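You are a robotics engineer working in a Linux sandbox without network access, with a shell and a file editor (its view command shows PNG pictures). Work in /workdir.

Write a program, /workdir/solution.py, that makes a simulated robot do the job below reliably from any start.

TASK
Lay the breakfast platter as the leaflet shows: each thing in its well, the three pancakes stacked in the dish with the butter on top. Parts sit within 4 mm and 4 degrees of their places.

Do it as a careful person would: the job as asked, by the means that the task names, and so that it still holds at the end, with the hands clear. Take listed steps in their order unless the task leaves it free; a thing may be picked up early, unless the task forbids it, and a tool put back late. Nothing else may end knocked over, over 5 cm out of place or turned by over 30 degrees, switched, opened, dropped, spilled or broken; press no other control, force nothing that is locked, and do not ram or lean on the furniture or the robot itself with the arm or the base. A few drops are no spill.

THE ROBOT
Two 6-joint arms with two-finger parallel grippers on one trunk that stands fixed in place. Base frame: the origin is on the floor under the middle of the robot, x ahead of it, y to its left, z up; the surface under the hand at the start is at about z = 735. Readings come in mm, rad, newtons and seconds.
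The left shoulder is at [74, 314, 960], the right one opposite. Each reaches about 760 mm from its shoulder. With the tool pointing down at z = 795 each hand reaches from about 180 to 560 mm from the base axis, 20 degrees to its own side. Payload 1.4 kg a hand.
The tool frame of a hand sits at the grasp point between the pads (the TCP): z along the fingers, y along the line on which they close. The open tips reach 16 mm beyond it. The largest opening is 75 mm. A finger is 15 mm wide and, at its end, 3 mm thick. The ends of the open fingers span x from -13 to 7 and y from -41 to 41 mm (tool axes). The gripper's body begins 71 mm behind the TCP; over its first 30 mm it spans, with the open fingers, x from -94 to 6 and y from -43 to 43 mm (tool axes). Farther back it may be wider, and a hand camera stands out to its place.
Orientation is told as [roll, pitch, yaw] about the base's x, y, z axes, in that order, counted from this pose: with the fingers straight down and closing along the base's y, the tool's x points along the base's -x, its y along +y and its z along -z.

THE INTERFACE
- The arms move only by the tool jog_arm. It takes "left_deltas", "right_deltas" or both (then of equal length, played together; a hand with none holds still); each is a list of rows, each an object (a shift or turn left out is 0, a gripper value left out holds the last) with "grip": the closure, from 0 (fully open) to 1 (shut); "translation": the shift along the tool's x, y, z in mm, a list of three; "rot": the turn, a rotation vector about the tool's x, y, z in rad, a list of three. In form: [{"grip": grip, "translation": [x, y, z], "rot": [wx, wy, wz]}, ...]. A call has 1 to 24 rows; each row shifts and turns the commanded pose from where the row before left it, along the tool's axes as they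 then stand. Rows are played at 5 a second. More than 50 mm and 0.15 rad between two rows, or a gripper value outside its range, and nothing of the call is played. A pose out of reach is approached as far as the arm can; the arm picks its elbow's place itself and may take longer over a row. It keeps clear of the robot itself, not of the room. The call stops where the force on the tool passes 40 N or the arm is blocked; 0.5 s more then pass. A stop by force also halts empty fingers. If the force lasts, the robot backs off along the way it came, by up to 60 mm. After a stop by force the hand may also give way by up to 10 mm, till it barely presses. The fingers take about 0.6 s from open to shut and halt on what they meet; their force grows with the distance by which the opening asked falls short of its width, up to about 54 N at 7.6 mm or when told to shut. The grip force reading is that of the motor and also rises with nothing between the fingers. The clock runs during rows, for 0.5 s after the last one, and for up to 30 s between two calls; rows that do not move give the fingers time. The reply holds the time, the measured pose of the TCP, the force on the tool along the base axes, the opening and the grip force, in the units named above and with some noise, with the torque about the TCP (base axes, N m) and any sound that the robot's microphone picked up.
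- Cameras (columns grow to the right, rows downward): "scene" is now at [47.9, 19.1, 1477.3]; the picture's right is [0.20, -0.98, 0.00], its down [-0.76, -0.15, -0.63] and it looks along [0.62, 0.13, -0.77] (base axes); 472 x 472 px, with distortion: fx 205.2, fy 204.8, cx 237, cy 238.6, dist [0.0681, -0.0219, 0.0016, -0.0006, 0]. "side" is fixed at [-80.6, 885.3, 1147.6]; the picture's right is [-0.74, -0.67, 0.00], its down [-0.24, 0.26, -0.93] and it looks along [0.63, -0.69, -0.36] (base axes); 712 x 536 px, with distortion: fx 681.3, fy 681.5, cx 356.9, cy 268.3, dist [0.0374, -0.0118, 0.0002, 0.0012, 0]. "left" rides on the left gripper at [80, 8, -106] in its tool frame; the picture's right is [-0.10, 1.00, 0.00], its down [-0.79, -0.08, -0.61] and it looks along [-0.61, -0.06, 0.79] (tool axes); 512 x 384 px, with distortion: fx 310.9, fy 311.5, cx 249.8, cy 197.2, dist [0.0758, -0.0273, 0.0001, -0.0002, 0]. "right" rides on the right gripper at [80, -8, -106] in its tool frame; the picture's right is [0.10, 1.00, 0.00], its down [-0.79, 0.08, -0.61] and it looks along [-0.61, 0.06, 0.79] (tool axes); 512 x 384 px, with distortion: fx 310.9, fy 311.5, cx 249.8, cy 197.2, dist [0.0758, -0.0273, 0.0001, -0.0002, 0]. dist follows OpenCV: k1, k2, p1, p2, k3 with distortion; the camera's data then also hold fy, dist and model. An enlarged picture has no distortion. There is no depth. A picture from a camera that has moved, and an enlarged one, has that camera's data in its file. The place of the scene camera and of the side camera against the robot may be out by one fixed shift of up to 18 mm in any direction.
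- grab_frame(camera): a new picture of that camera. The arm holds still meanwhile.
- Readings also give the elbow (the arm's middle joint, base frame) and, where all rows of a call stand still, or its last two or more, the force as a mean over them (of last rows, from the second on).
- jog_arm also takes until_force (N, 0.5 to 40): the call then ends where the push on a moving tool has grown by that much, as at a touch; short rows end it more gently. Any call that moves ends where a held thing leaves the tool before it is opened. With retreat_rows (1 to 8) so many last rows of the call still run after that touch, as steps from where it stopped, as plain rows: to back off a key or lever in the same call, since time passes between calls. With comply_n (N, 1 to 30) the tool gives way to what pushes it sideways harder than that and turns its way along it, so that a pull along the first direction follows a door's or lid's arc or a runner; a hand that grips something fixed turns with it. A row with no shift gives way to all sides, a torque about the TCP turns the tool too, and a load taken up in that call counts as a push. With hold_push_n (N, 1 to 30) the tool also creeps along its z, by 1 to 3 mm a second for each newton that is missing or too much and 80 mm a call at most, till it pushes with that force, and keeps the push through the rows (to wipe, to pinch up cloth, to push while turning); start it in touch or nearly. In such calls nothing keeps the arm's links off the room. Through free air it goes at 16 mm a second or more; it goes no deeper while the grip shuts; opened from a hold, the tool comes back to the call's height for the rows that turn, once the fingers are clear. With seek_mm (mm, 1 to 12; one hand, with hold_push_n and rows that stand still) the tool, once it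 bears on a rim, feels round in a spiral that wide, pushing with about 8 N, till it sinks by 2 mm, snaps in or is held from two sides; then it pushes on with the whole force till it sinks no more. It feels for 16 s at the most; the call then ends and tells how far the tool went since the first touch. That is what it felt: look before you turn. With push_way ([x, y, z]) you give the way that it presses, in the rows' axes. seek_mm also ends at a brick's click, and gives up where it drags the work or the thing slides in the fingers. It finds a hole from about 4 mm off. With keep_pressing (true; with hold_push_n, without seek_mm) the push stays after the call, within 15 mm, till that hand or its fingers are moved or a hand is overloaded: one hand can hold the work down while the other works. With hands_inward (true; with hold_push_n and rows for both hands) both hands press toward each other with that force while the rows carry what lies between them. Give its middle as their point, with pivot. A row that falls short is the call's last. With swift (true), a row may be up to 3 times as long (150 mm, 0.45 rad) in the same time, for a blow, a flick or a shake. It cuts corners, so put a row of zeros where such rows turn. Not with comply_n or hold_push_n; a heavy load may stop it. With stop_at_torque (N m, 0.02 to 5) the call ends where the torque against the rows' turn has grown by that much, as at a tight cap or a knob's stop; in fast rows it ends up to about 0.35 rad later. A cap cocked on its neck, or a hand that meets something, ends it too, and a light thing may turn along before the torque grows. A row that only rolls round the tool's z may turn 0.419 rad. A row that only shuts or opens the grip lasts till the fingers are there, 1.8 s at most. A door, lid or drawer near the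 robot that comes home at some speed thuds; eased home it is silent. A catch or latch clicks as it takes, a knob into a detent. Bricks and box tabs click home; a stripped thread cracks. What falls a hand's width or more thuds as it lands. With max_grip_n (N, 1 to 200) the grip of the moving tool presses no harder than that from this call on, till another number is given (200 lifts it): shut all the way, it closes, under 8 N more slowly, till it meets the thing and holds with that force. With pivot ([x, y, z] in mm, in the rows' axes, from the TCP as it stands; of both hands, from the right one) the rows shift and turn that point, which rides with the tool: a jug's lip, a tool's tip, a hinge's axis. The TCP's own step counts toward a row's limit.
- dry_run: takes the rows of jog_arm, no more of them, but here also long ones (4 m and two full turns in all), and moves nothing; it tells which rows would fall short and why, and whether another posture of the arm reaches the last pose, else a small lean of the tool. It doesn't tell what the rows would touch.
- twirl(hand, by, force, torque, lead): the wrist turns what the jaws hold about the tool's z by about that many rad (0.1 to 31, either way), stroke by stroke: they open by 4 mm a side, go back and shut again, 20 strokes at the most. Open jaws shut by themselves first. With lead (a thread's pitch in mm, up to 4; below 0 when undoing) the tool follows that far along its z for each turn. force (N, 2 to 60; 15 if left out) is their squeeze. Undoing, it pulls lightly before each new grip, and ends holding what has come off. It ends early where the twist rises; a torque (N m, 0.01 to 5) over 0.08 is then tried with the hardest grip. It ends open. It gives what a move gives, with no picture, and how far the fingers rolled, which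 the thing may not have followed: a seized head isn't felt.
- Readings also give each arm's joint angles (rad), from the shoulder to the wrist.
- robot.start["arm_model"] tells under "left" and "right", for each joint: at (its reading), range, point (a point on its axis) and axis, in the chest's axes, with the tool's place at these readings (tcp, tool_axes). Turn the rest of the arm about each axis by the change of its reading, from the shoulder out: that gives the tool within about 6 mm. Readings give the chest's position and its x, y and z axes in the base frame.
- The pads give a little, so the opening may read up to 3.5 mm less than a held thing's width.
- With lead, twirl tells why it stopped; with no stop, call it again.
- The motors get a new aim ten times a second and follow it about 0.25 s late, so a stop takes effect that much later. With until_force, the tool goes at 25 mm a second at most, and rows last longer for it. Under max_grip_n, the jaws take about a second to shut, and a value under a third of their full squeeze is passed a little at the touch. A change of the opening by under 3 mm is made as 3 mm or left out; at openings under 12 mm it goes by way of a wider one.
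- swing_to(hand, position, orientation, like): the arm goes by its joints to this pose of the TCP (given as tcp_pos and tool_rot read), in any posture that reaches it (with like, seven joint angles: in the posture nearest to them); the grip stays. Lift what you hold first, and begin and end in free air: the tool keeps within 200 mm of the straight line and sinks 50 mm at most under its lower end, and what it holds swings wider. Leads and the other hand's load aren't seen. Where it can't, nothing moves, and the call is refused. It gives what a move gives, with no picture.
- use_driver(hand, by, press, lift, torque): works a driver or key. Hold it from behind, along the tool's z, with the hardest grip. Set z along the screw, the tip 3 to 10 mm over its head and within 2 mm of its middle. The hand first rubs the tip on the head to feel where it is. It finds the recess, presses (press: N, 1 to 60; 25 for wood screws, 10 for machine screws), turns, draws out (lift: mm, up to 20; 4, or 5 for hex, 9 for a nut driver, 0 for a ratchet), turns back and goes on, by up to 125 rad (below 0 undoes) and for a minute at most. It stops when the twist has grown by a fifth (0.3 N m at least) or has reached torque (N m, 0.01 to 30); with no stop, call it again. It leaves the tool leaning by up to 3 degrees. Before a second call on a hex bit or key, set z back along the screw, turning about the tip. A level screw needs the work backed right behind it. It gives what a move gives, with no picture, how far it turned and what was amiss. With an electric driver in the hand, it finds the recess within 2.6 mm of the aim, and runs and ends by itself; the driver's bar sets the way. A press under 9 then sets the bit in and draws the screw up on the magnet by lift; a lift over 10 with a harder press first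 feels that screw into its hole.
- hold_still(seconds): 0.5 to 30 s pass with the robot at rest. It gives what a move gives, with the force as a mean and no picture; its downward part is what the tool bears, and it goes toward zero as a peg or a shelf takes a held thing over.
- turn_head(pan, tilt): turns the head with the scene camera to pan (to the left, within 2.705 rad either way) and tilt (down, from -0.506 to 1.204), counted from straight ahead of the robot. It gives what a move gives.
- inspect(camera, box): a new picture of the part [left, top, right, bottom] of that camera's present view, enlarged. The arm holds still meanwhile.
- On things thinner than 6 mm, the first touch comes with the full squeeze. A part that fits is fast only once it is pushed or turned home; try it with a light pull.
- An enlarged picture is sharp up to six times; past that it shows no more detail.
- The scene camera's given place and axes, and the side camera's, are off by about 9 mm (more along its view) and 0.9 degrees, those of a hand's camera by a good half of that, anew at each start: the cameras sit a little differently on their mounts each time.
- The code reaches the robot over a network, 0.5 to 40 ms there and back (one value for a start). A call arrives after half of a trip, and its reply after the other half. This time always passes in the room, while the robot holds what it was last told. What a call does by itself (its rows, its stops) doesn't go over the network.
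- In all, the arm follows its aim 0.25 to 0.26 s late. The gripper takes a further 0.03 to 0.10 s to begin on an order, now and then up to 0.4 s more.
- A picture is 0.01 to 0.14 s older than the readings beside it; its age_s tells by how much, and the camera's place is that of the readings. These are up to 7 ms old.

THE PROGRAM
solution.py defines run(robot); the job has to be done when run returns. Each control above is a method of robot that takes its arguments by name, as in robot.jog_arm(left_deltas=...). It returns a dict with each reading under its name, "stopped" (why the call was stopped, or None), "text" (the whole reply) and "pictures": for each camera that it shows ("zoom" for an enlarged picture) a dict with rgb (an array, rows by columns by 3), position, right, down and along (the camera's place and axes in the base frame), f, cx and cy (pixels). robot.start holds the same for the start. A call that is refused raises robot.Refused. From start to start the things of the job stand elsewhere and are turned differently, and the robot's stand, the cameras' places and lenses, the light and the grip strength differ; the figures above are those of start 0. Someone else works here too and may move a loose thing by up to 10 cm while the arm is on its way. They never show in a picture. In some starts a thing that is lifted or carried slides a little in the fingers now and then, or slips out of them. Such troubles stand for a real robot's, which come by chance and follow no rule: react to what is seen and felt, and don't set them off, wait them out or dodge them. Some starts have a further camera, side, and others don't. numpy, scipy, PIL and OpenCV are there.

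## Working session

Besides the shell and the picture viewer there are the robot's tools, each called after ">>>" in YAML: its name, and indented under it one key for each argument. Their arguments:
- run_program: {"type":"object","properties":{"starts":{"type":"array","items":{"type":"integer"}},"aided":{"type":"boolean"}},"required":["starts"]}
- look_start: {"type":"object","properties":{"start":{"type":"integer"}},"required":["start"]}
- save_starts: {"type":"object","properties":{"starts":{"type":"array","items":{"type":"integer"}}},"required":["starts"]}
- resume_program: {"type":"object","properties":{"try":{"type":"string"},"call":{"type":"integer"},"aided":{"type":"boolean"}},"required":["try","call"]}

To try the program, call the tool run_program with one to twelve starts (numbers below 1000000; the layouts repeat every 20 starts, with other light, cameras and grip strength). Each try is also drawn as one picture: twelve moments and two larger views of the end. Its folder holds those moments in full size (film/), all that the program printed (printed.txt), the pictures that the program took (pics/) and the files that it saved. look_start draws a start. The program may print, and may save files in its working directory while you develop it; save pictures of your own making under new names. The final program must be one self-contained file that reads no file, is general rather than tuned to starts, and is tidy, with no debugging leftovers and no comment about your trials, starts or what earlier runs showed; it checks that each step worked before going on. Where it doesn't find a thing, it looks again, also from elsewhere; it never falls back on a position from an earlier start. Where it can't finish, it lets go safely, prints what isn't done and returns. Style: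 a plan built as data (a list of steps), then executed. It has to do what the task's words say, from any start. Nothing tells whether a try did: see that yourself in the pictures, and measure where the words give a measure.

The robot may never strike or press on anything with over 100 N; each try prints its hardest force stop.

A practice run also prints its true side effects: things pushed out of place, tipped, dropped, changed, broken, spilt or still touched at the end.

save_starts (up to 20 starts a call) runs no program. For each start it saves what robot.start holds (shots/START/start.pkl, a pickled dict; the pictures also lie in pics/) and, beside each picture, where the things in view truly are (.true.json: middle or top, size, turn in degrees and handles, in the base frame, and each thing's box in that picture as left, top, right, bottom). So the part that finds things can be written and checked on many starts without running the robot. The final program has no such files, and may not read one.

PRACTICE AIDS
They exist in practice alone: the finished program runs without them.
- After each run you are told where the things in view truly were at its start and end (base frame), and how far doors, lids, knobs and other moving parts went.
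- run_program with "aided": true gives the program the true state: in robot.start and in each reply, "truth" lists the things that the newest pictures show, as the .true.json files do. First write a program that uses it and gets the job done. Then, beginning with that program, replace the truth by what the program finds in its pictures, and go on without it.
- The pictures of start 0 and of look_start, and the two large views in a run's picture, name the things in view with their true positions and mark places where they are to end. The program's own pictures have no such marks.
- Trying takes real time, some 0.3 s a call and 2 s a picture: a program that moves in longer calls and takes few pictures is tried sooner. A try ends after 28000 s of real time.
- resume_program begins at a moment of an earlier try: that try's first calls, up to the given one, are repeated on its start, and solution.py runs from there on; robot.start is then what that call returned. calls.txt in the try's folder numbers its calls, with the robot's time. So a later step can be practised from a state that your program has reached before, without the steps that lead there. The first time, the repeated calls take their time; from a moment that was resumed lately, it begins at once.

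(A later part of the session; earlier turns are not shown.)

>>> run_program:
  starts: [43,44,47,49,53,55,56,57]
  aided: true

```text
start 43: the program ran to its end; ended at 1725 s after 807 calls; force stops 0; side effects: none; picture: runs/026_start43/film.png
truly, at the start (base frame, mm): breakfast platter middle [465.0, 75.0, 742.0], turned -90.0 degrees; blue pancake dish middle [562.0, 459.0, 756.0], turned 156.0 degrees; mini pancake middle [409.0, 492.0, 755.0], turned 91.0 degrees; mini pancake middle [380.0, 339.0, 755.0], turned 163.0 degrees; mini pancake middle [301.0, 503.0, 755.0], turned 152.0 degrees; butter cube middle [270.0, 347.0, 747.0], turned -100.0 degrees; white egg cup middle [501.0, 301.0, 762.0], turned -13.0 degrees; boiled egg middle [296.0, 266.0, 755.0], turned -94.0 degrees; blue coffee cup middle [557.0, -186.0, 772.0], turned -117.0 degrees; corked syrup cruet middle [499.0, -284.0, 788.0], turned -177.0 degrees; white jam pot middle [591.0, -350.0, 763.0], turned -43.0 degrees; jam pot lid middle [363.0, -361.0, 756.0], turned 126.0 degrees; rolled red napkin middle [381.0, -170.0, 759.0], turned -87.0 degrees; dessert fork middle [384.0, -230.0, 751.0], turned -85.0 degrees; egg spoon middle [386.0, -286.0, 751.0], turned -89.0 degrees; wooden crank knob middle [560.0, -540.0, 753.0], turned -90.0 degrees
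truly, at the end (base frame, mm): breakfast platter middle [465.0, 75.0, 742.0], turned -90.0 degrees; blue pancake dish middle [424.0, 75.0, 758.0], turned -19.0 degrees; mini pancake middle [425.0, 76.0, 787.0], turned 82.0 degrees; mini pancake middle [425.0, 74.0, 763.0], turned -67.0 degrees; mini pancake middle [426.0, 77.0, 811.0], turned -164.0 degrees; butter cube middle [426.0, 76.0, 830.0], turned -1.0 degrees; white egg cup middle [526.0, -60.0, 764.0], turned 41.0 degrees; boiled egg middle [525.0, -60.0, 801.0], turned -115.0 degrees; blue coffee cup middle [402.0, -76.0, 774.0], turned -90.0 degrees; corked syrup cruet middle [538.0, 32.0, 790.0], turned -114.0 degrees; white jam pot middle [538.0, 115.0, 765.0], turned -40.0 degrees; jam pot lid middle [538.0, 114.0, 792.0], turned -142.0 degrees; rolled red napkin middle [443.0, 220.0, 761.0], turned 90.0 degrees; dessert fork middle [438.0, 168.0, 753.0], turned -90.0 degrees; egg spoon middle [435.0, -13.0, 753.0], turned -90.0 degrees; green prep board middle [445.0, 403.0, 746.0], turned -90.0 degrees
dish: practice drop
pot: practice drop
napkin: practice drop
spoon: practice drop
The platter is laid.

start 44: the program ran to its end; ended at 3758 s after 1546 calls; force stops 0; side effects: none; picture: runs/026_start44/film.png
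truly, at the start (base frame, mm): breakfast platter middle [365.0, 75.0, 742.0], turned -90.0 degrees; blue pancake dish middle [433.0, 445.0, 756.0], turned -90.0 degrees; mini pancake middle [311.0, 506.0, 755.0], turned 139.0 degrees; mini pancake middle [300.0, 385.0, 755.0], turned -20.0 degrees; mini pancake middle [198.0, 413.0, 755.0], turned -3.0 degrees; butter cube middle [195.0, 308.0, 750.0], turned -170.0 degrees; white egg cup middle [380.0, 305.0, 762.0], turned -102.0 degrees; boiled egg middle [299.0, 272.0, 767.0], turned 45.0 degrees; blue coffee cup middle [454.0, -164.0, 772.0], turned -21.0 degrees; corked syrup cruet middle [580.0, -318.0, 756.0], turned -79.0 degrees; white jam pot middle [404.0, -386.0, 761.0], turned -141.0 degrees; jam pot lid middle [309.0, -307.0, 756.0], turned 40.0 degrees; rolled red napkin middle [306.0, -175.0, 759.0], turned -98.0 degrees; dessert fork middle [274.0, -234.0, 751.0], turned -85.0 degrees; egg spoon middle [210.0, -399.0, 751.0], turned 176.0 degrees; green prep board middle [337.0, -259.0, 739.0], turned -87.0 degrees
truly, at the end (base frame, mm): breakfast platter middle [365.0, 75.0, 742.0], turned -90.0 degrees; blue pancake dish middle [324.0, 76.0, 758.0], turned -90.0 degrees; mini pancake middle [324.0, 74.0, 811.0], turned 141.0 degrees; mini pancake middle [325.0, 75.0, 763.0], turned 92.0 degrees; mini pancake middle [324.0, 77.0, 787.0], turned 30.0 degrees; butter cube middle [323.0, 81.0, 830.0], turned 6.0 degrees; white egg cup middle [427.0, -60.0, 764.0], turned -47.0 degrees; boiled egg middle [427.0, -60.0, 801.0], turned 179.0 degrees; blue coffee cup middle [302.0, -76.0, 774.0], turned -89.0 degrees; corked syrup cruet middle [438.0, 32.0, 790.0], turned -161.0 degrees; white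 jam pot middle [439.0, 115.0, 765.0], turned 12.0 degrees; jam pot lid middle [438.0, 116.0, 792.0], turned 146.0 degrees; rolled red napkin middle [343.0, 222.0, 762.0], turned -90.0 degrees; dessert fork middle [337.0, 167.0, 753.0], turned -90.0 degrees; egg spoon middle [336.0, -13.0, 753.0], turned -90.0 degrees; green prep board middle [345.0, 403.0, 746.0], turned -90.0 degrees
butter: the fingers did not close on the butter as expected
cruet: practice drop
cruet: no way to move the cruet
cup: practice drop
napkin: practice drop
fork: practice drop
butter: the butter is nowhere to be seen
butter: the butter is nowhere to be seen
butter: the butter is nowhere to be seen
butter: the butter is not where it was
butter: the butter is nowhere to be seen
butter: the butter is nowhere to be seen
butter: the butter is not where it was
butter: the butter is not where it was
butter: the butter is nowhere to be seen
butter: the butter is nowhere to be seen
butter: the butter is nowhere to be seen
butter: the butter is not where it was
butter: the butter is nowhere to be seen
butter: the butter is nowhere to be seen
butter: the butter is nowhere to be seen
butter: the butter is nowhere to be seen
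Not in its place: butter

start 47: the program ran to its end; ended at 1913 s after 889 calls; force stops 0; side effects: none; picture: runs/026_start47/film.png
truly, at the start (base frame, mm): breakfast platter middle [365.0, 75.0, 742.0], turned -90.0 degrees; blue pancake dish middle [458.0, 502.0, 756.0], turned 63.0 degrees; mini pancake middle [316.0, 481.0, 755.0], turned -90.0 degrees; mini pancake middle [316.0, 357.0, 755.0], turned 16.0 degrees; mini pancake middle [225.0, 447.0, 755.0], turned 175.0 degrees; butter cube middle [183.0, 286.0, 747.0], turned -173.0 degrees; white egg cup middle [387.0, 324.0, 762.0], turned -90.0 degrees; boiled egg middle [486.0, 265.0, 758.0], turned 165.0 degrees; blue coffee cup middle [472.0, -213.0, 772.0], turned -85.0 degrees; corked syrup cruet middle [447.0, -371.0, 788.0], turned 130.0 degrees; white jam pot middle [410.0, -297.0, 763.0], turned -180.0 degrees; jam pot lid middle [342.0, -377.0, 755.0], turned -116.0 degrees; rolled red napkin middle [344.0, -157.0, 759.0], turned 76.0 degrees; dessert fork middle [291.0, -221.0, 751.0], turned -91.0 degrees; egg spoon middle [238.0, -318.0, 751.0], turned 24.0 degrees; green prep board middle [354.0, 407.0, 746.0], turned -90.0 degrees
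truly, at the end (base frame, mm): breakfast platter middle [365.0, 75.0, 742.0], turned -90.0 degrees; blue pancake dish middle [325.0, 76.0, 758.0], turned 62.0 degrees; mini pancake middle [325.0, 76.0, 787.0], turned -100.0 degrees; mini pancake middle [325.0, 76.0, 763.0], turned 23.0 degrees; mini pancake middle [324.0, 73.0, 811.0], turned 145.0 degrees; butter cube middle [325.0, 75.0, 830.0], turned -180.0 degrees; white egg cup middle [427.0, -59.0, 764.0], turned -175.0 degrees; boiled egg middle [427.0, -59.0, 801.0], turned -60.0 degrees; blue coffee cup middle [303.0, -73.0, 774.0], turned -90.0 degrees; corked syrup cruet middle [438.0, 33.0, 790.0], turned 32.0 degrees; white jam pot middle [438.0, 115.0, 765.0], turned 71.0 degrees; jam pot lid middle [437.0, 115.0, 792.0], turned -15.0 degrees; rolled red napkin middle [345.0, 222.0, 761.0], turned 90.0 degrees; dessert fork middle [338.0, 167.0, 753.0], turned -90.0 degrees; egg spoon middle [338.0, -13.0, 753.0], turned -89.0 degrees; green prep board middle [354.0, 407.0, 746.0], turned -90.0 degrees
pancake: practice drop
pancake: the fingers did not close on the pancake as expected
pancake: the fingers did not get down around the pancake
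pancake: the left arm stopped: stopped in row 7 (left hand): the held thing left the tool; the commanded pose is now the measured one
cruet: practice drop
pot: practice drop
egg: practice drop
fork: the fingers did not close on the fork as expected
The platter is laid.

start 49: the program ran to its end; ended at 3363 s after 1270 calls; force stops 0; side effects: none; picture: runs/026_start49/film.png
truly, at the start (base frame, mm): breakfast platter middle [406.0, -32.0, 742.0], turned -91.0 degrees; blue pancake dish middle [480.0, 434.0, 755.0], turned -152.0 degrees; mini pancake middle [351.0, 377.0, 755.0], turned -89.0 degrees; mini pancake middle [345.0, 231.0, 755.0], turned 123.0 degrees; mini pancake middle [263.0, 362.0, 755.0], turned 51.0 degrees; butter cube middle [251.0, 203.0, 750.0], turned -27.0 degrees; white egg cup middle [535.0, 195.0, 762.0], turned -97.0 degrees; boiled egg middle [436.0, 276.0, 770.0], turned -176.0 degrees; blue coffee cup middle [511.0, -291.0, 772.0], turned -121.0 degrees; corked syrup cruet middle [626.0, -416.0, 756.0], turned -89.0 degrees; white jam pot middle [488.0, -394.0, 763.0], turned 174.0 degrees; jam pot lid middle [399.0, -456.0, 756.0], turned 157.0 degrees; rolled red napkin middle [336.0, -263.0, 759.0], turned -91.0 degrees; dessert fork middle [335.0, -323.0, 751.0], turned -89.0 degrees; egg spoon middle [334.0, -379.0, 751.0], turned -93.0 degrees; green prep board middle [397.0, -352.0, 739.0], turned -91.0 degrees
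truly, at the end (base frame, mm): breakfast platter middle [406.0, -32.0, 742.0], turned -91.0 degrees; blue pancake dish middle [366.0, -32.0, 758.0], turned 84.0 degrees; mini pancake middle [365.0, -30.0, 811.0], turned -33.0 degrees; mini pancake middle [366.0, -31.0, 763.0], turned 126.0 degrees; mini pancake middle [364.0, -29.0, 787.0], turned 109.0 degrees; butter cube middle [365.0, -30.0, 830.0], turned -91.0 degrees; white egg cup middle [466.0, -167.0, 764.0], turned -78.0 degrees; boiled egg middle [466.0, -167.0, 800.0], turned -164.0 degrees; blue coffee cup middle [341.0, -183.0, 774.0], turned -91.0 degrees; corked syrup cruet middle [480.0, -74.0, 790.0], turned 114.0 degrees; white jam pot middle [479.0, 6.0, 765.0], turned -147.0 degrees; jam pot lid middle [479.0, 6.0, 792.0], turned 45.0 degrees; rolled red napkin middle [386.0, 116.0, 762.0], turned -90.0 degrees; dessert fork middle [378.0, -119.0, 753.0], turned -90.0 degrees; egg spoon middle [376.0, -312.0, 755.0], turned -3.0 degrees; green prep board middle [397.0, -352.0, 739.0], turned -91.0 degrees
egg cup: practice drop
lid: practice drop
napkin: practice drop
spoon: practice drop
spoon: no way to move the spoon
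spoon: no way to move the spoon
spoon: no way to move the spoon
fork: no way to move the fork
fork: no way to move the spoon
fork: no way to move the spoon
fork: the fork is not where it was
fork: no way to move the fork
fork: the fingers did not close on the fork as expected
fork: the fingers did not close on the fork as expected
fork: the fingers did not close on the fork as expected
fork: the fingers did not close on the fork as expected
fork: the fingers did not close on the fork as expected
fork: the fingers did not close on the fork as expected
fork: the fingers did not close on the fork as expected
fork: no way to move the fork
fork: the fingers did not close on the fork as expected
fork: the fingers did not close on the fork as expected
fork: the fingers did not close on the fork as expected
fork: the fingers did not close on the fork as expected
fork: the fingers did not close on the fork as expected
fork: the fingers did not close on the fork as expected
fork: the fingers did not close on the fork as expected
fork: the fingers did not close on the fork as expected
fork: the fingers did not close on the fork as expected
fork: no steady view of the fork
fork: no way to move the fork
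fork: the fingers did not close on the fork as expected
fork: the fingers did not close on the fork as expected
fork: the fingers did not close on the fork as expected
fork: the fingers did not close on the fork as expected
Not in its place: fork

start 53: the program ran to its end; ended at 1750 s after 824 calls; force stops 0; side effects: none; picture: runs/026_start53/film.png
truly, at the start (base frame, mm): breakfast platter middle [515.0, 75.0, 742.0], turned -90.0 degrees; blue pancake dish middle [666.0, 456.0, 756.0], turned 16.0 degrees; mini pancake middle [483.0, 461.0, 755.0], turned -79.0 degrees; mini pancake middle [437.0, 305.0, 755.0], turned -103.0 degrees; mini pancake middle [392.0, 470.0, 755.0], turned 164.0 degrees; butter cube middle [463.0, 531.0, 747.0], turned -89.0 degrees; white egg cup middle [514.0, 365.0, 762.0], turned 17.0 degrees; boiled egg middle [652.0, 206.0, 754.0], turned 25.0 degrees; blue coffee cup middle [601.0, -186.0, 772.0], turned -117.0 degrees; corked syrup cruet middle [397.0, -347.0, 788.0], turned 85.0 degrees; white jam pot middle [671.0, -366.0, 760.0], turned -15.0 degrees; jam pot lid middle [494.0, -362.0, 756.0], turned 20.0 degrees; rolled red napkin middle [425.0, -170.0, 759.0], turned -87.0 degrees; dessert fork middle [428.0, -230.0, 751.0], turned -85.0 degrees; egg spoon middle [430.0, -286.0, 751.0], turned -89.0 degrees; green prep board middle [495.0, 403.0, 746.0], turned -90.0 degrees
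truly, at the end (base frame, mm): breakfast platter middle [515.0, 75.0, 742.0], turned -90.0 degrees; blue pancake dish middle [475.0, 74.0, 758.0], turned 16.0 degrees; mini pancake middle [475.0, 75.0, 763.0], turned 7.0 degrees; mini pancake middle [475.0, 76.0, 811.0], turned 125.0 degrees; mini pancake middle [477.0, 76.0, 787.0], turned -135.0 degrees; butter cube middle [475.0, 77.0, 830.0], turned 90.0 degrees; white egg cup middle [576.0, -59.0, 764.0], turned -25.0 degrees; boiled egg middle [576.0, -59.0, 801.0], turned 114.0 degrees; blue coffee cup middle [452.0, -75.0, 774.0], turned -90.0 degrees; corked syrup cruet middle [589.0, 32.0, 790.0], turned -147.0 degrees; white jam pot middle [588.0, 116.0, 765.0], turned -28.0 degrees; jam pot lid middle [588.0, 117.0, 792.0], turned -60.0 degrees; rolled red napkin middle [494.0, 221.0, 762.0], turned -89.0 degrees; dessert fork middle [485.0, 170.0, 754.0], turned -90.0 degrees; egg spoon middle [485.0, -12.0, 753.0], turned -90.0 degrees; green prep board middle [495.0, 403.0, 746.0], turned -90.0 degrees
dish: practice drop
pancake: practice drop
lid: practice drop
napkin: practice drop
napkin: no way to move the napkin
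The platter is laid.

start 55: the program ran to its end; ended at 1330 s after 601 calls; force stops 0; side effects: none; picture: runs/026_start55/film.png
truly, at the start (base frame, mm): breakfast platter middle [353.0, -29.0, 742.0], turned -92.0 degrees; blue pancake dish middle [471.0, 422.0, 756.0], turned -134.0 degrees; mini pancake middle [308.0, 374.0, 755.0], turned -92.0 degrees; mini pancake middle [298.0, 283.0, 755.0], turned -22.0 degrees; mini pancake middle [195.0, 197.0, 755.0], turned 88.0 degrees; butter cube middle [235.0, 428.0, 749.0], turned 44.0 degrees; white egg cup middle [387.0, 281.0, 762.0], turned 37.0 degrees; boiled egg middle [275.0, 174.0, 767.0], turned -107.0 degrees; blue coffee cup middle [456.0, -301.0, 772.0], turned -122.0 degrees; corked syrup cruet middle [570.0, -398.0, 756.0], turned -96.0 degrees; white jam pot middle [426.0, -420.0, 763.0], turned -175.0 degrees; jam pot lid middle [227.0, -457.0, 756.0], turned -113.0 degrees; rolled red napkin middle [282.0, -270.0, 759.0], turned -92.0 degrees; dessert fork middle [280.0, -330.0, 751.0], turned -90.0 degrees; egg spoon middle [278.0, -386.0, 751.0], turned -94.0 degrees; green prep board middle [341.0, -360.0, 739.0], turned -92.0 degrees
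truly, at the end (base frame, mm): breakfast platter middle [353.0, -29.0, 742.0], turned -92.0 degrees; blue pancake dish middle [312.0, -27.0, 758.0], turned -48.0 degrees; mini pancake middle [314.0, -28.0, 811.0], turned -89.0 degrees; mini pancake middle [314.0, -29.0, 787.0], turned -23.0 degrees; mini pancake middle [313.0, -28.0, 763.0], turned 100.0 degrees; butter cube middle [314.0, -27.0, 830.0], turned -2.0 degrees; white egg cup middle [410.0, -165.0, 764.0], turned -67.0 degrees; boiled egg middle [410.0, -165.0, 801.0], turned 167.0 degrees; blue coffee cup middle [285.0, -178.0, 774.0], turned -92.0 degrees; corked syrup cruet middle [580.0, -248.0, 756.0], turned -73.0 degrees; white jam pot middle [427.0, 7.0, 765.0], turned -165.0 degrees; jam pot lid middle [426.0, 7.0, 792.0], turned -94.0 degrees; rolled red napkin middle [337.0, 118.0, 762.0], turned -92.0 degrees; dessert fork middle [329.0, 63.0, 753.0], turned -92.0 degrees; egg spoon middle [323.0, -116.0, 755.0], turned -93.0 degrees; green prep board middle [341.0, -360.0, 739.0], turned -92.0 degrees
butter: practice drop
cruet: practice drop
cruet: no way to move the cruet
cruet: no way to move the cruet
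cruet: no way to move the cruet
cruet: no way to move the cruet
egg: practice drop
cup: practice drop
cruet: no way to move the cruet
cruet: no way to move the cruet
cruet: no way to move the cruet
cruet: no way to move the cruet
cruet: no way to move the cruet
cruet: no way to move the cruet
cruet: no way to move the cruet
cruet: no way to move the cruet
cruet: no way to move the cruet
cruet: no way to move the cruet
Not in its place: cruet

start 56: the program ran to its end; ended at 1635 s after 739 calls; force stops 0; side effects: none; picture: runs/026_start56/film.png
truly, at the start (base frame, mm): breakfast platter middle [470.0, -79.0, 742.0], turned -90.0 degrees; blue pancake dish middle [516.0, 339.0, 756.0], turned -90.0 degrees; mini pancake middle [384.0, 333.0, 755.0], turned -89.0 degrees; mini pancake middle [513.0, 226.0, 755.0], turned -174.0 degrees; mini pancake middle [294.0, 365.0, 755.0], turned -32.0 degrees; butter cube middle [299.0, 222.0, 750.0], turned -79.0 degrees; white egg cup middle [408.0, 164.0, 762.0], turned 84.0 degrees; boiled egg middle [592.0, 110.0, 756.0], turned -148.0 degrees; blue coffee cup middle [555.0, -346.0, 772.0], turned 99.0 degrees; corked syrup cruet middle [407.0, -499.0, 788.0], turned 87.0 degrees; white jam pot middle [594.0, -451.0, 763.0], turned 7.0 degrees; jam pot lid middle [582.0, -527.0, 756.0], turned 21.0 degrees; rolled red napkin middle [392.0, -313.0, 759.0], turned -93.0 degrees; dessert fork middle [389.0, -373.0, 751.0], turned -91.0 degrees; egg spoon middle [385.0, -429.0, 751.0], turned -95.0 degrees; pump collar middle [560.0, 514.0, 744.0], turned -90.0 degrees
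truly, at the end (base frame, mm): breakfast platter middle [470.0, -79.0, 742.0], turned -90.0 degrees; blue pancake dish middle [430.0, -79.0, 758.0], turned 168.0 degrees; mini pancake middle [429.0, -79.0, 811.0], turned 174.0 degrees; mini pancake middle [431.0, -78.0, 787.0], turned 177.0 degrees; mini pancake middle [430.0, -80.0, 763.0], turned 58.0 degrees; butter cube middle [429.0, -78.0, 830.0], turned -91.0 degrees; white egg cup middle [531.0, -214.0, 764.0], turned -10.0 degrees; boiled egg middle [531.0, -214.0, 801.0], turned -15.0 degrees; blue coffee cup middle [406.0, -228.0, 774.0], turned -91.0 degrees; corked syrup cruet middle [542.0, -121.0, 790.0], turned 119.0 degrees; white jam pot middle [543.0, -39.0, 765.0], turned 130.0 degrees; jam pot lid middle [543.0, -39.0, 792.0], turned 63.0 degrees; rolled red napkin middle [448.0, 68.0, 761.0], turned -90.0 degrees; dessert fork middle [440.0, 13.0, 753.0], turned -90.0 degrees; egg spoon middle [441.0, -165.0, 753.0], turned -90.0 degrees; green prep board middle [449.0, -404.0, 739.0], turned -93.0 degrees
dish: practice drop
pancake: practice drop
pot: practice drop
napkin: practice drop
The platter is laid.

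start 57: the program ran to its end; ended at 2698 s after 1172 calls; force stops 0; side effects: none; picture: runs/026_start57/film.png
truly, at the start (base frame, mm): breakfast platter middle [446.0, 74.0, 742.0], turned -90.0 degrees; blue pancake dish middle [598.0, 478.0, 756.0], turned -105.0 degrees; mini pancake middle [423.0, 533.0, 754.0], turned -79.0 degrees; mini pancake middle [419.0, 354.0, 755.0], turned 66.0 degrees; mini pancake middle [313.0, 531.0, 754.0], turned 45.0 degrees; butter cube middle [308.0, 347.0, 750.0], turned 9.0 degrees; white egg cup middle [503.0, 348.0, 762.0], turned 175.0 degrees; boiled egg middle [605.0, 244.0, 755.0], turned 34.0 degrees; blue coffee cup middle [591.0, -203.0, 772.0], turned -174.0 degrees; corked syrup cruet middle [604.0, -342.0, 788.0], turned 53.0 degrees; white jam pot middle [508.0, -262.0, 763.0], turned 81.0 degrees; jam pot lid middle [418.0, -370.0, 756.0], turned -60.0 degrees; rolled red napkin middle [383.0, -165.0, 759.0], turned -90.0 degrees; dessert fork middle [383.0, -225.0, 751.0], turned -88.0 degrees; egg spoon middle [383.0, -281.0, 751.0], turned -92.0 degrees; green prep board middle [440.0, 409.0, 746.0], turned -89.0 degrees
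truly, at the end (base frame, mm): breakfast platter middle [446.0, 74.0, 742.0], turned -90.0 degrees; blue pancake dish middle [406.0, 75.0, 758.0], turned -145.0 degrees; mini pancake middle [405.0, 73.0, 787.0], turned 55.0 degrees; mini pancake middle [406.0, 75.0, 763.0], turned 67.0 degrees; mini pancake middle [406.0, 74.0, 811.0], turned -167.0 degrees; butter cube middle [407.0, 74.0, 830.0], turned 0.0 degrees; white egg cup middle [508.0, -60.0, 764.0], turned 110.0 degrees; boiled egg middle [508.0, -60.0, 801.0], turned 102.0 degrees; blue coffee cup middle [383.0, -77.0, 774.0], turned -89.0 degrees; corked syrup cruet middle [735.0, -217.0, 756.0], turned -124.0 degrees; white jam pot middle [519.0, 113.0, 765.0], turned -108.0 degrees; jam pot lid middle [519.0, 113.0, 792.0], turned 38.0 degrees; rolled red napkin middle [424.0, 220.0, 762.0], turned 89.0 degrees; dessert fork middle [417.0, 167.0, 753.0], turned -90.0 degrees; egg spoon middle [419.0, -15.0, 753.0], turned -90.0 degrees; green prep board middle [440.0, 409.0, 746.0], turned -89.0 degrees
dish: practice drop
cruet: practice drop
cruet: no way to move the cruet
cruet: no way to move the cruet
cruet: no way to move the cruet
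cruet: no way to move the cruet
pot: practice drop
napkin: practice drop
cruet: no way to move the cruet
cruet: no way to move the cruet
cruet: no way to move the cruet
cruet: no way to move the cruet
cruet: no way to move the cruet
cruet: no way to move the cruet
cruet: no way to move the cruet
cruet: no way to move the cruet
cruet: no way to move the cruet
cruet: no way to move the cruet
Not in its place: cruet
```

```bash
cd /workdir/dev; python judge.py 026 | cut -c1-230; grep -h "end real" ../runs/026_*/log.txt | tr '\n' ' '; echo; grep butter ../runs/026_start44/log.txt | grep -v -E "option" | cut -c1-170 | head -n 32
```

```text
026_start43 807 OK fork 1.0 spoon 2.0/t3 dish 1.1 napkin 2.3/t90 pancake 1.0 eggcup 1.0 pot 1.0 cup 1.5 pancake 1.0 cruet 1.4 lid 1.4 egg 2.1/t3 pancake 2.2 cube 1.5/y-1
026_start44 1546 BAD fork 1.0 spoon 1.0 dish 1.5 napkin 2.3/t2 pancake 0.0 eggcup 0.0 pot 0.0 cup 1.5/y1 pancake 2.2 cruet 1.4 lid 1.4 egg 0.5/t2 pancake 1.4 cube 6.3/y6
026_start47 889 OK fork 1.4 spoon 1.0/y1 dish 1.1 napkin 1.0 pancake 1.0 eggcup 1.0 pot 1.0 cup 2.0 pancake 1.0 cruet 1.0 lid 2.0 egg 1.1/t1 pancake 2.2 cube 0.4
026_start49 1270 BAD fork 180.5/y1 spoon 192.5/y88/t90 dish 0.9 napkin 3.1/y1/t31 pancake 0.3 eggcup 1.1 pot 1.8 cup 2.2 pancake 3.1 cruet 1.5 lid 1.8 egg 1.2/t1 pancake 1.6 cube 1.7
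026_start53 824 OK spoon 2.2 fork 3.0/t3 dish 1.1 napkin 1.2/y1/t67 pancake 0.0 eggcup 1.4 pot 1.4 cup 1.1 pancake 2.2 cruet 1.0 lid 2.2 egg 1.5/t1 pancake 1.0 cube 2.0
026_start55 601 BAD fork 2.1 spoon 2.3/y-1/t14 cruet 235.5/t90 dish 1.3 napkin 1.4/t11 pancake 0.4 eggcup 1.1 pot 1.9 cup 1.5 pancake 1.7 lid 2.7 egg 1.2/t2 pancake 1.1 cube 1.2/t180
026_start56 739 OK fork 2.2 spoon 2.2 dish 0.5 napkin 2.3/t90 pancake 1.0 eggcup 1.0 pot 1.0 cup 2.3/y-1 pancake 1.4 cruet 2.0 lid 1.0 egg 1.1/t3 pancake 1.0 cube 1.5/y-1
026_start57 1172 BAD fork 1.0 spoon 1.4 cruet 330.7/t90 dish 1.1 napkin 2.1/y-1/t126 pancake 1.0 eggcup 1.0 pot 1.4 cup 1.5/y1 pancake 1.4 lid 1.4 egg 1.1 pancake 0.0 cube 1.1
[807] end real 1968 MB 431 [1546] end real 4074 MB 594 [889] end real 2171 MB 490 [1270] end real 3785 MB 520 [824] end real 1998 MB 461 [601] end real 1581 MB 550 [739] end real 1822 MB 463 [1172] end real 2796 MB 510 
[9] spot butter p[202.4 305.7 755.2] z[-0.25  0.37  0.89] g0.93 m0.93 s1.00
[76] confirm butter p[202.5 305.7 755.2] z[-0.25  0.37  0.89] g0.89 m0.89 s1.00 [ 0.2 -0.1 -0. ] 0.07
[194] measure butter p[202.1 307.4 750.8] z[-0.01  0.02  1.  ] g0.89 m0.78,1.00 s1.00,1.00
[200] pick butter left 2.92 True tilt 15.78 open 44.20 miss [-1.1 -0.3 -0.3] opening 0.00 40.50
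[200] PRINT butter: the fingers did not close on the butter as expected
[204] measure butter p[268.1 316.8 750.6] z[-0.  0.  1.] g1.00 m1.00 s1.00
[207] measure butter p[268.7 317.4 750.6] z[0. 0. 1.] g1.00 m1.00,1.00 s1.00,1.00
[213] pick butter left -1.17 True tilt 0.13 open 44.20 miss [ 0.1 -0.   0.3] opening 20.90 4.80
[218] held butter p[332.4  73.8 867.5] z[0. 0. 1.] g0.98 m0.98 s0.65 [0.3 0.1 0.4] [-0.1  0.1  0.1]
[220] held butter p[331.9  73.7 837.2] z[0. 0. 1.] g1.00 m1.00 s0.65 [-0.  -0.   0.2] [ 0.  -0.  -0.1]
[226] measure butter p[331.2  73.2 830.6] z[ 0. -0.  1.] g1.00 m1.00 s1.00
[229] measure butter p[331.1  73.6 830.7] z[ 0. -0.  1.] g1.00 m1.00,1.00 s1.00,1.00
[229] error butter [0.6 0.1 0.4] 0.14
[276] confirm butter p[331.2  73.1 830.7] z[-0. -0.  1.] g0.95 m0.95 s1.00 [ 0.1 -0.5 -0. ] 0.22
[336] confirm butter p[331.3  73.1 830.7] z[-0. -0.  1.] g0.96 m0.96 s1.00 [ 0.2 -0.4 -0. ] 0.73
[515] confirm butter p[331.3  73.1 830.7] z[-0. -0.  1.] g0.93 m0.93 s1.00 [ 0.2 -0.5 -0. ] 0.63
[566] confirm butter p[330.8  74.8 830.7] z[-0.  0.  1.] g0.59 m0.59 s1.00 [-0.2  1.3  0. ] 6.72
[667] confirm butter p[329.5  67.4 830.7] z[0. 0. 1.] g0.20 m0.48 s1.00 [-1.6 -6.2 -0. ] 2.72
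[669] measure butter p[329.9  67.4 830.3] z[-0. -0.  1.] g0.40 m0.40 s1.00
[669] missing butter p[329.8  68.9 834. ] z[ 0.03 -0.35  0.94] g0.44 m0.44 s1.00
[677] spot butter p[ 479.4 -355.   755.2] z[-0.02  0.6   0.8 ] g0.09 m0.31 s1.00
[708] spot butter p[ 479.4 -354.9  755.4] z[-0.02  0.6   0.8 ] g0.10 m0.31 s1.00
[710] spot butter p[361.9 290.4 750.7] z[-0.  0.  1.] g0.14 m1.00 s0.11
[712] spot butter p[461.7 307.1 773.2] z[0.25 0.53 0.81] g0.33 m0.82 s1.00
[714] spot butter p[ 517.  -181.5  742.8] z[0.01 0.   1.  ] g0.09 m0.50 s0.48
[716] spot butter p[175.6 395.4 742.7] z[ 0. -0.  1.] g0.12 m0.65 s0.72
[718] spot butter p[ 333.9 -126.3  743.5] z[-0.33 -0.07  0.94] g0.07 m0.91 s0.42
[720] spot butter p[474.9 312.1 762. ] z[-0.12  0.42  0.9 ] g0.28 m0.80 s1.00
[722] spot butter p[582.6  25.1 742.7] z[ 0. -0.  1.] g0.02 m0.38 s1.00
[724] spot butter p[284.3 535.  745. ] z[0. 0. 1.] g0.35 m0.96 s0.23
[726] spot butter p[ 202.2 -155.7  751. ] z[-0.01  0.05  1.  ] g0.21 m0.50 s0.66
[728] spot butter p[274.1 536.9 742.6] z[-0. -0.  1.] g0.27 m0.97 s0.16
```

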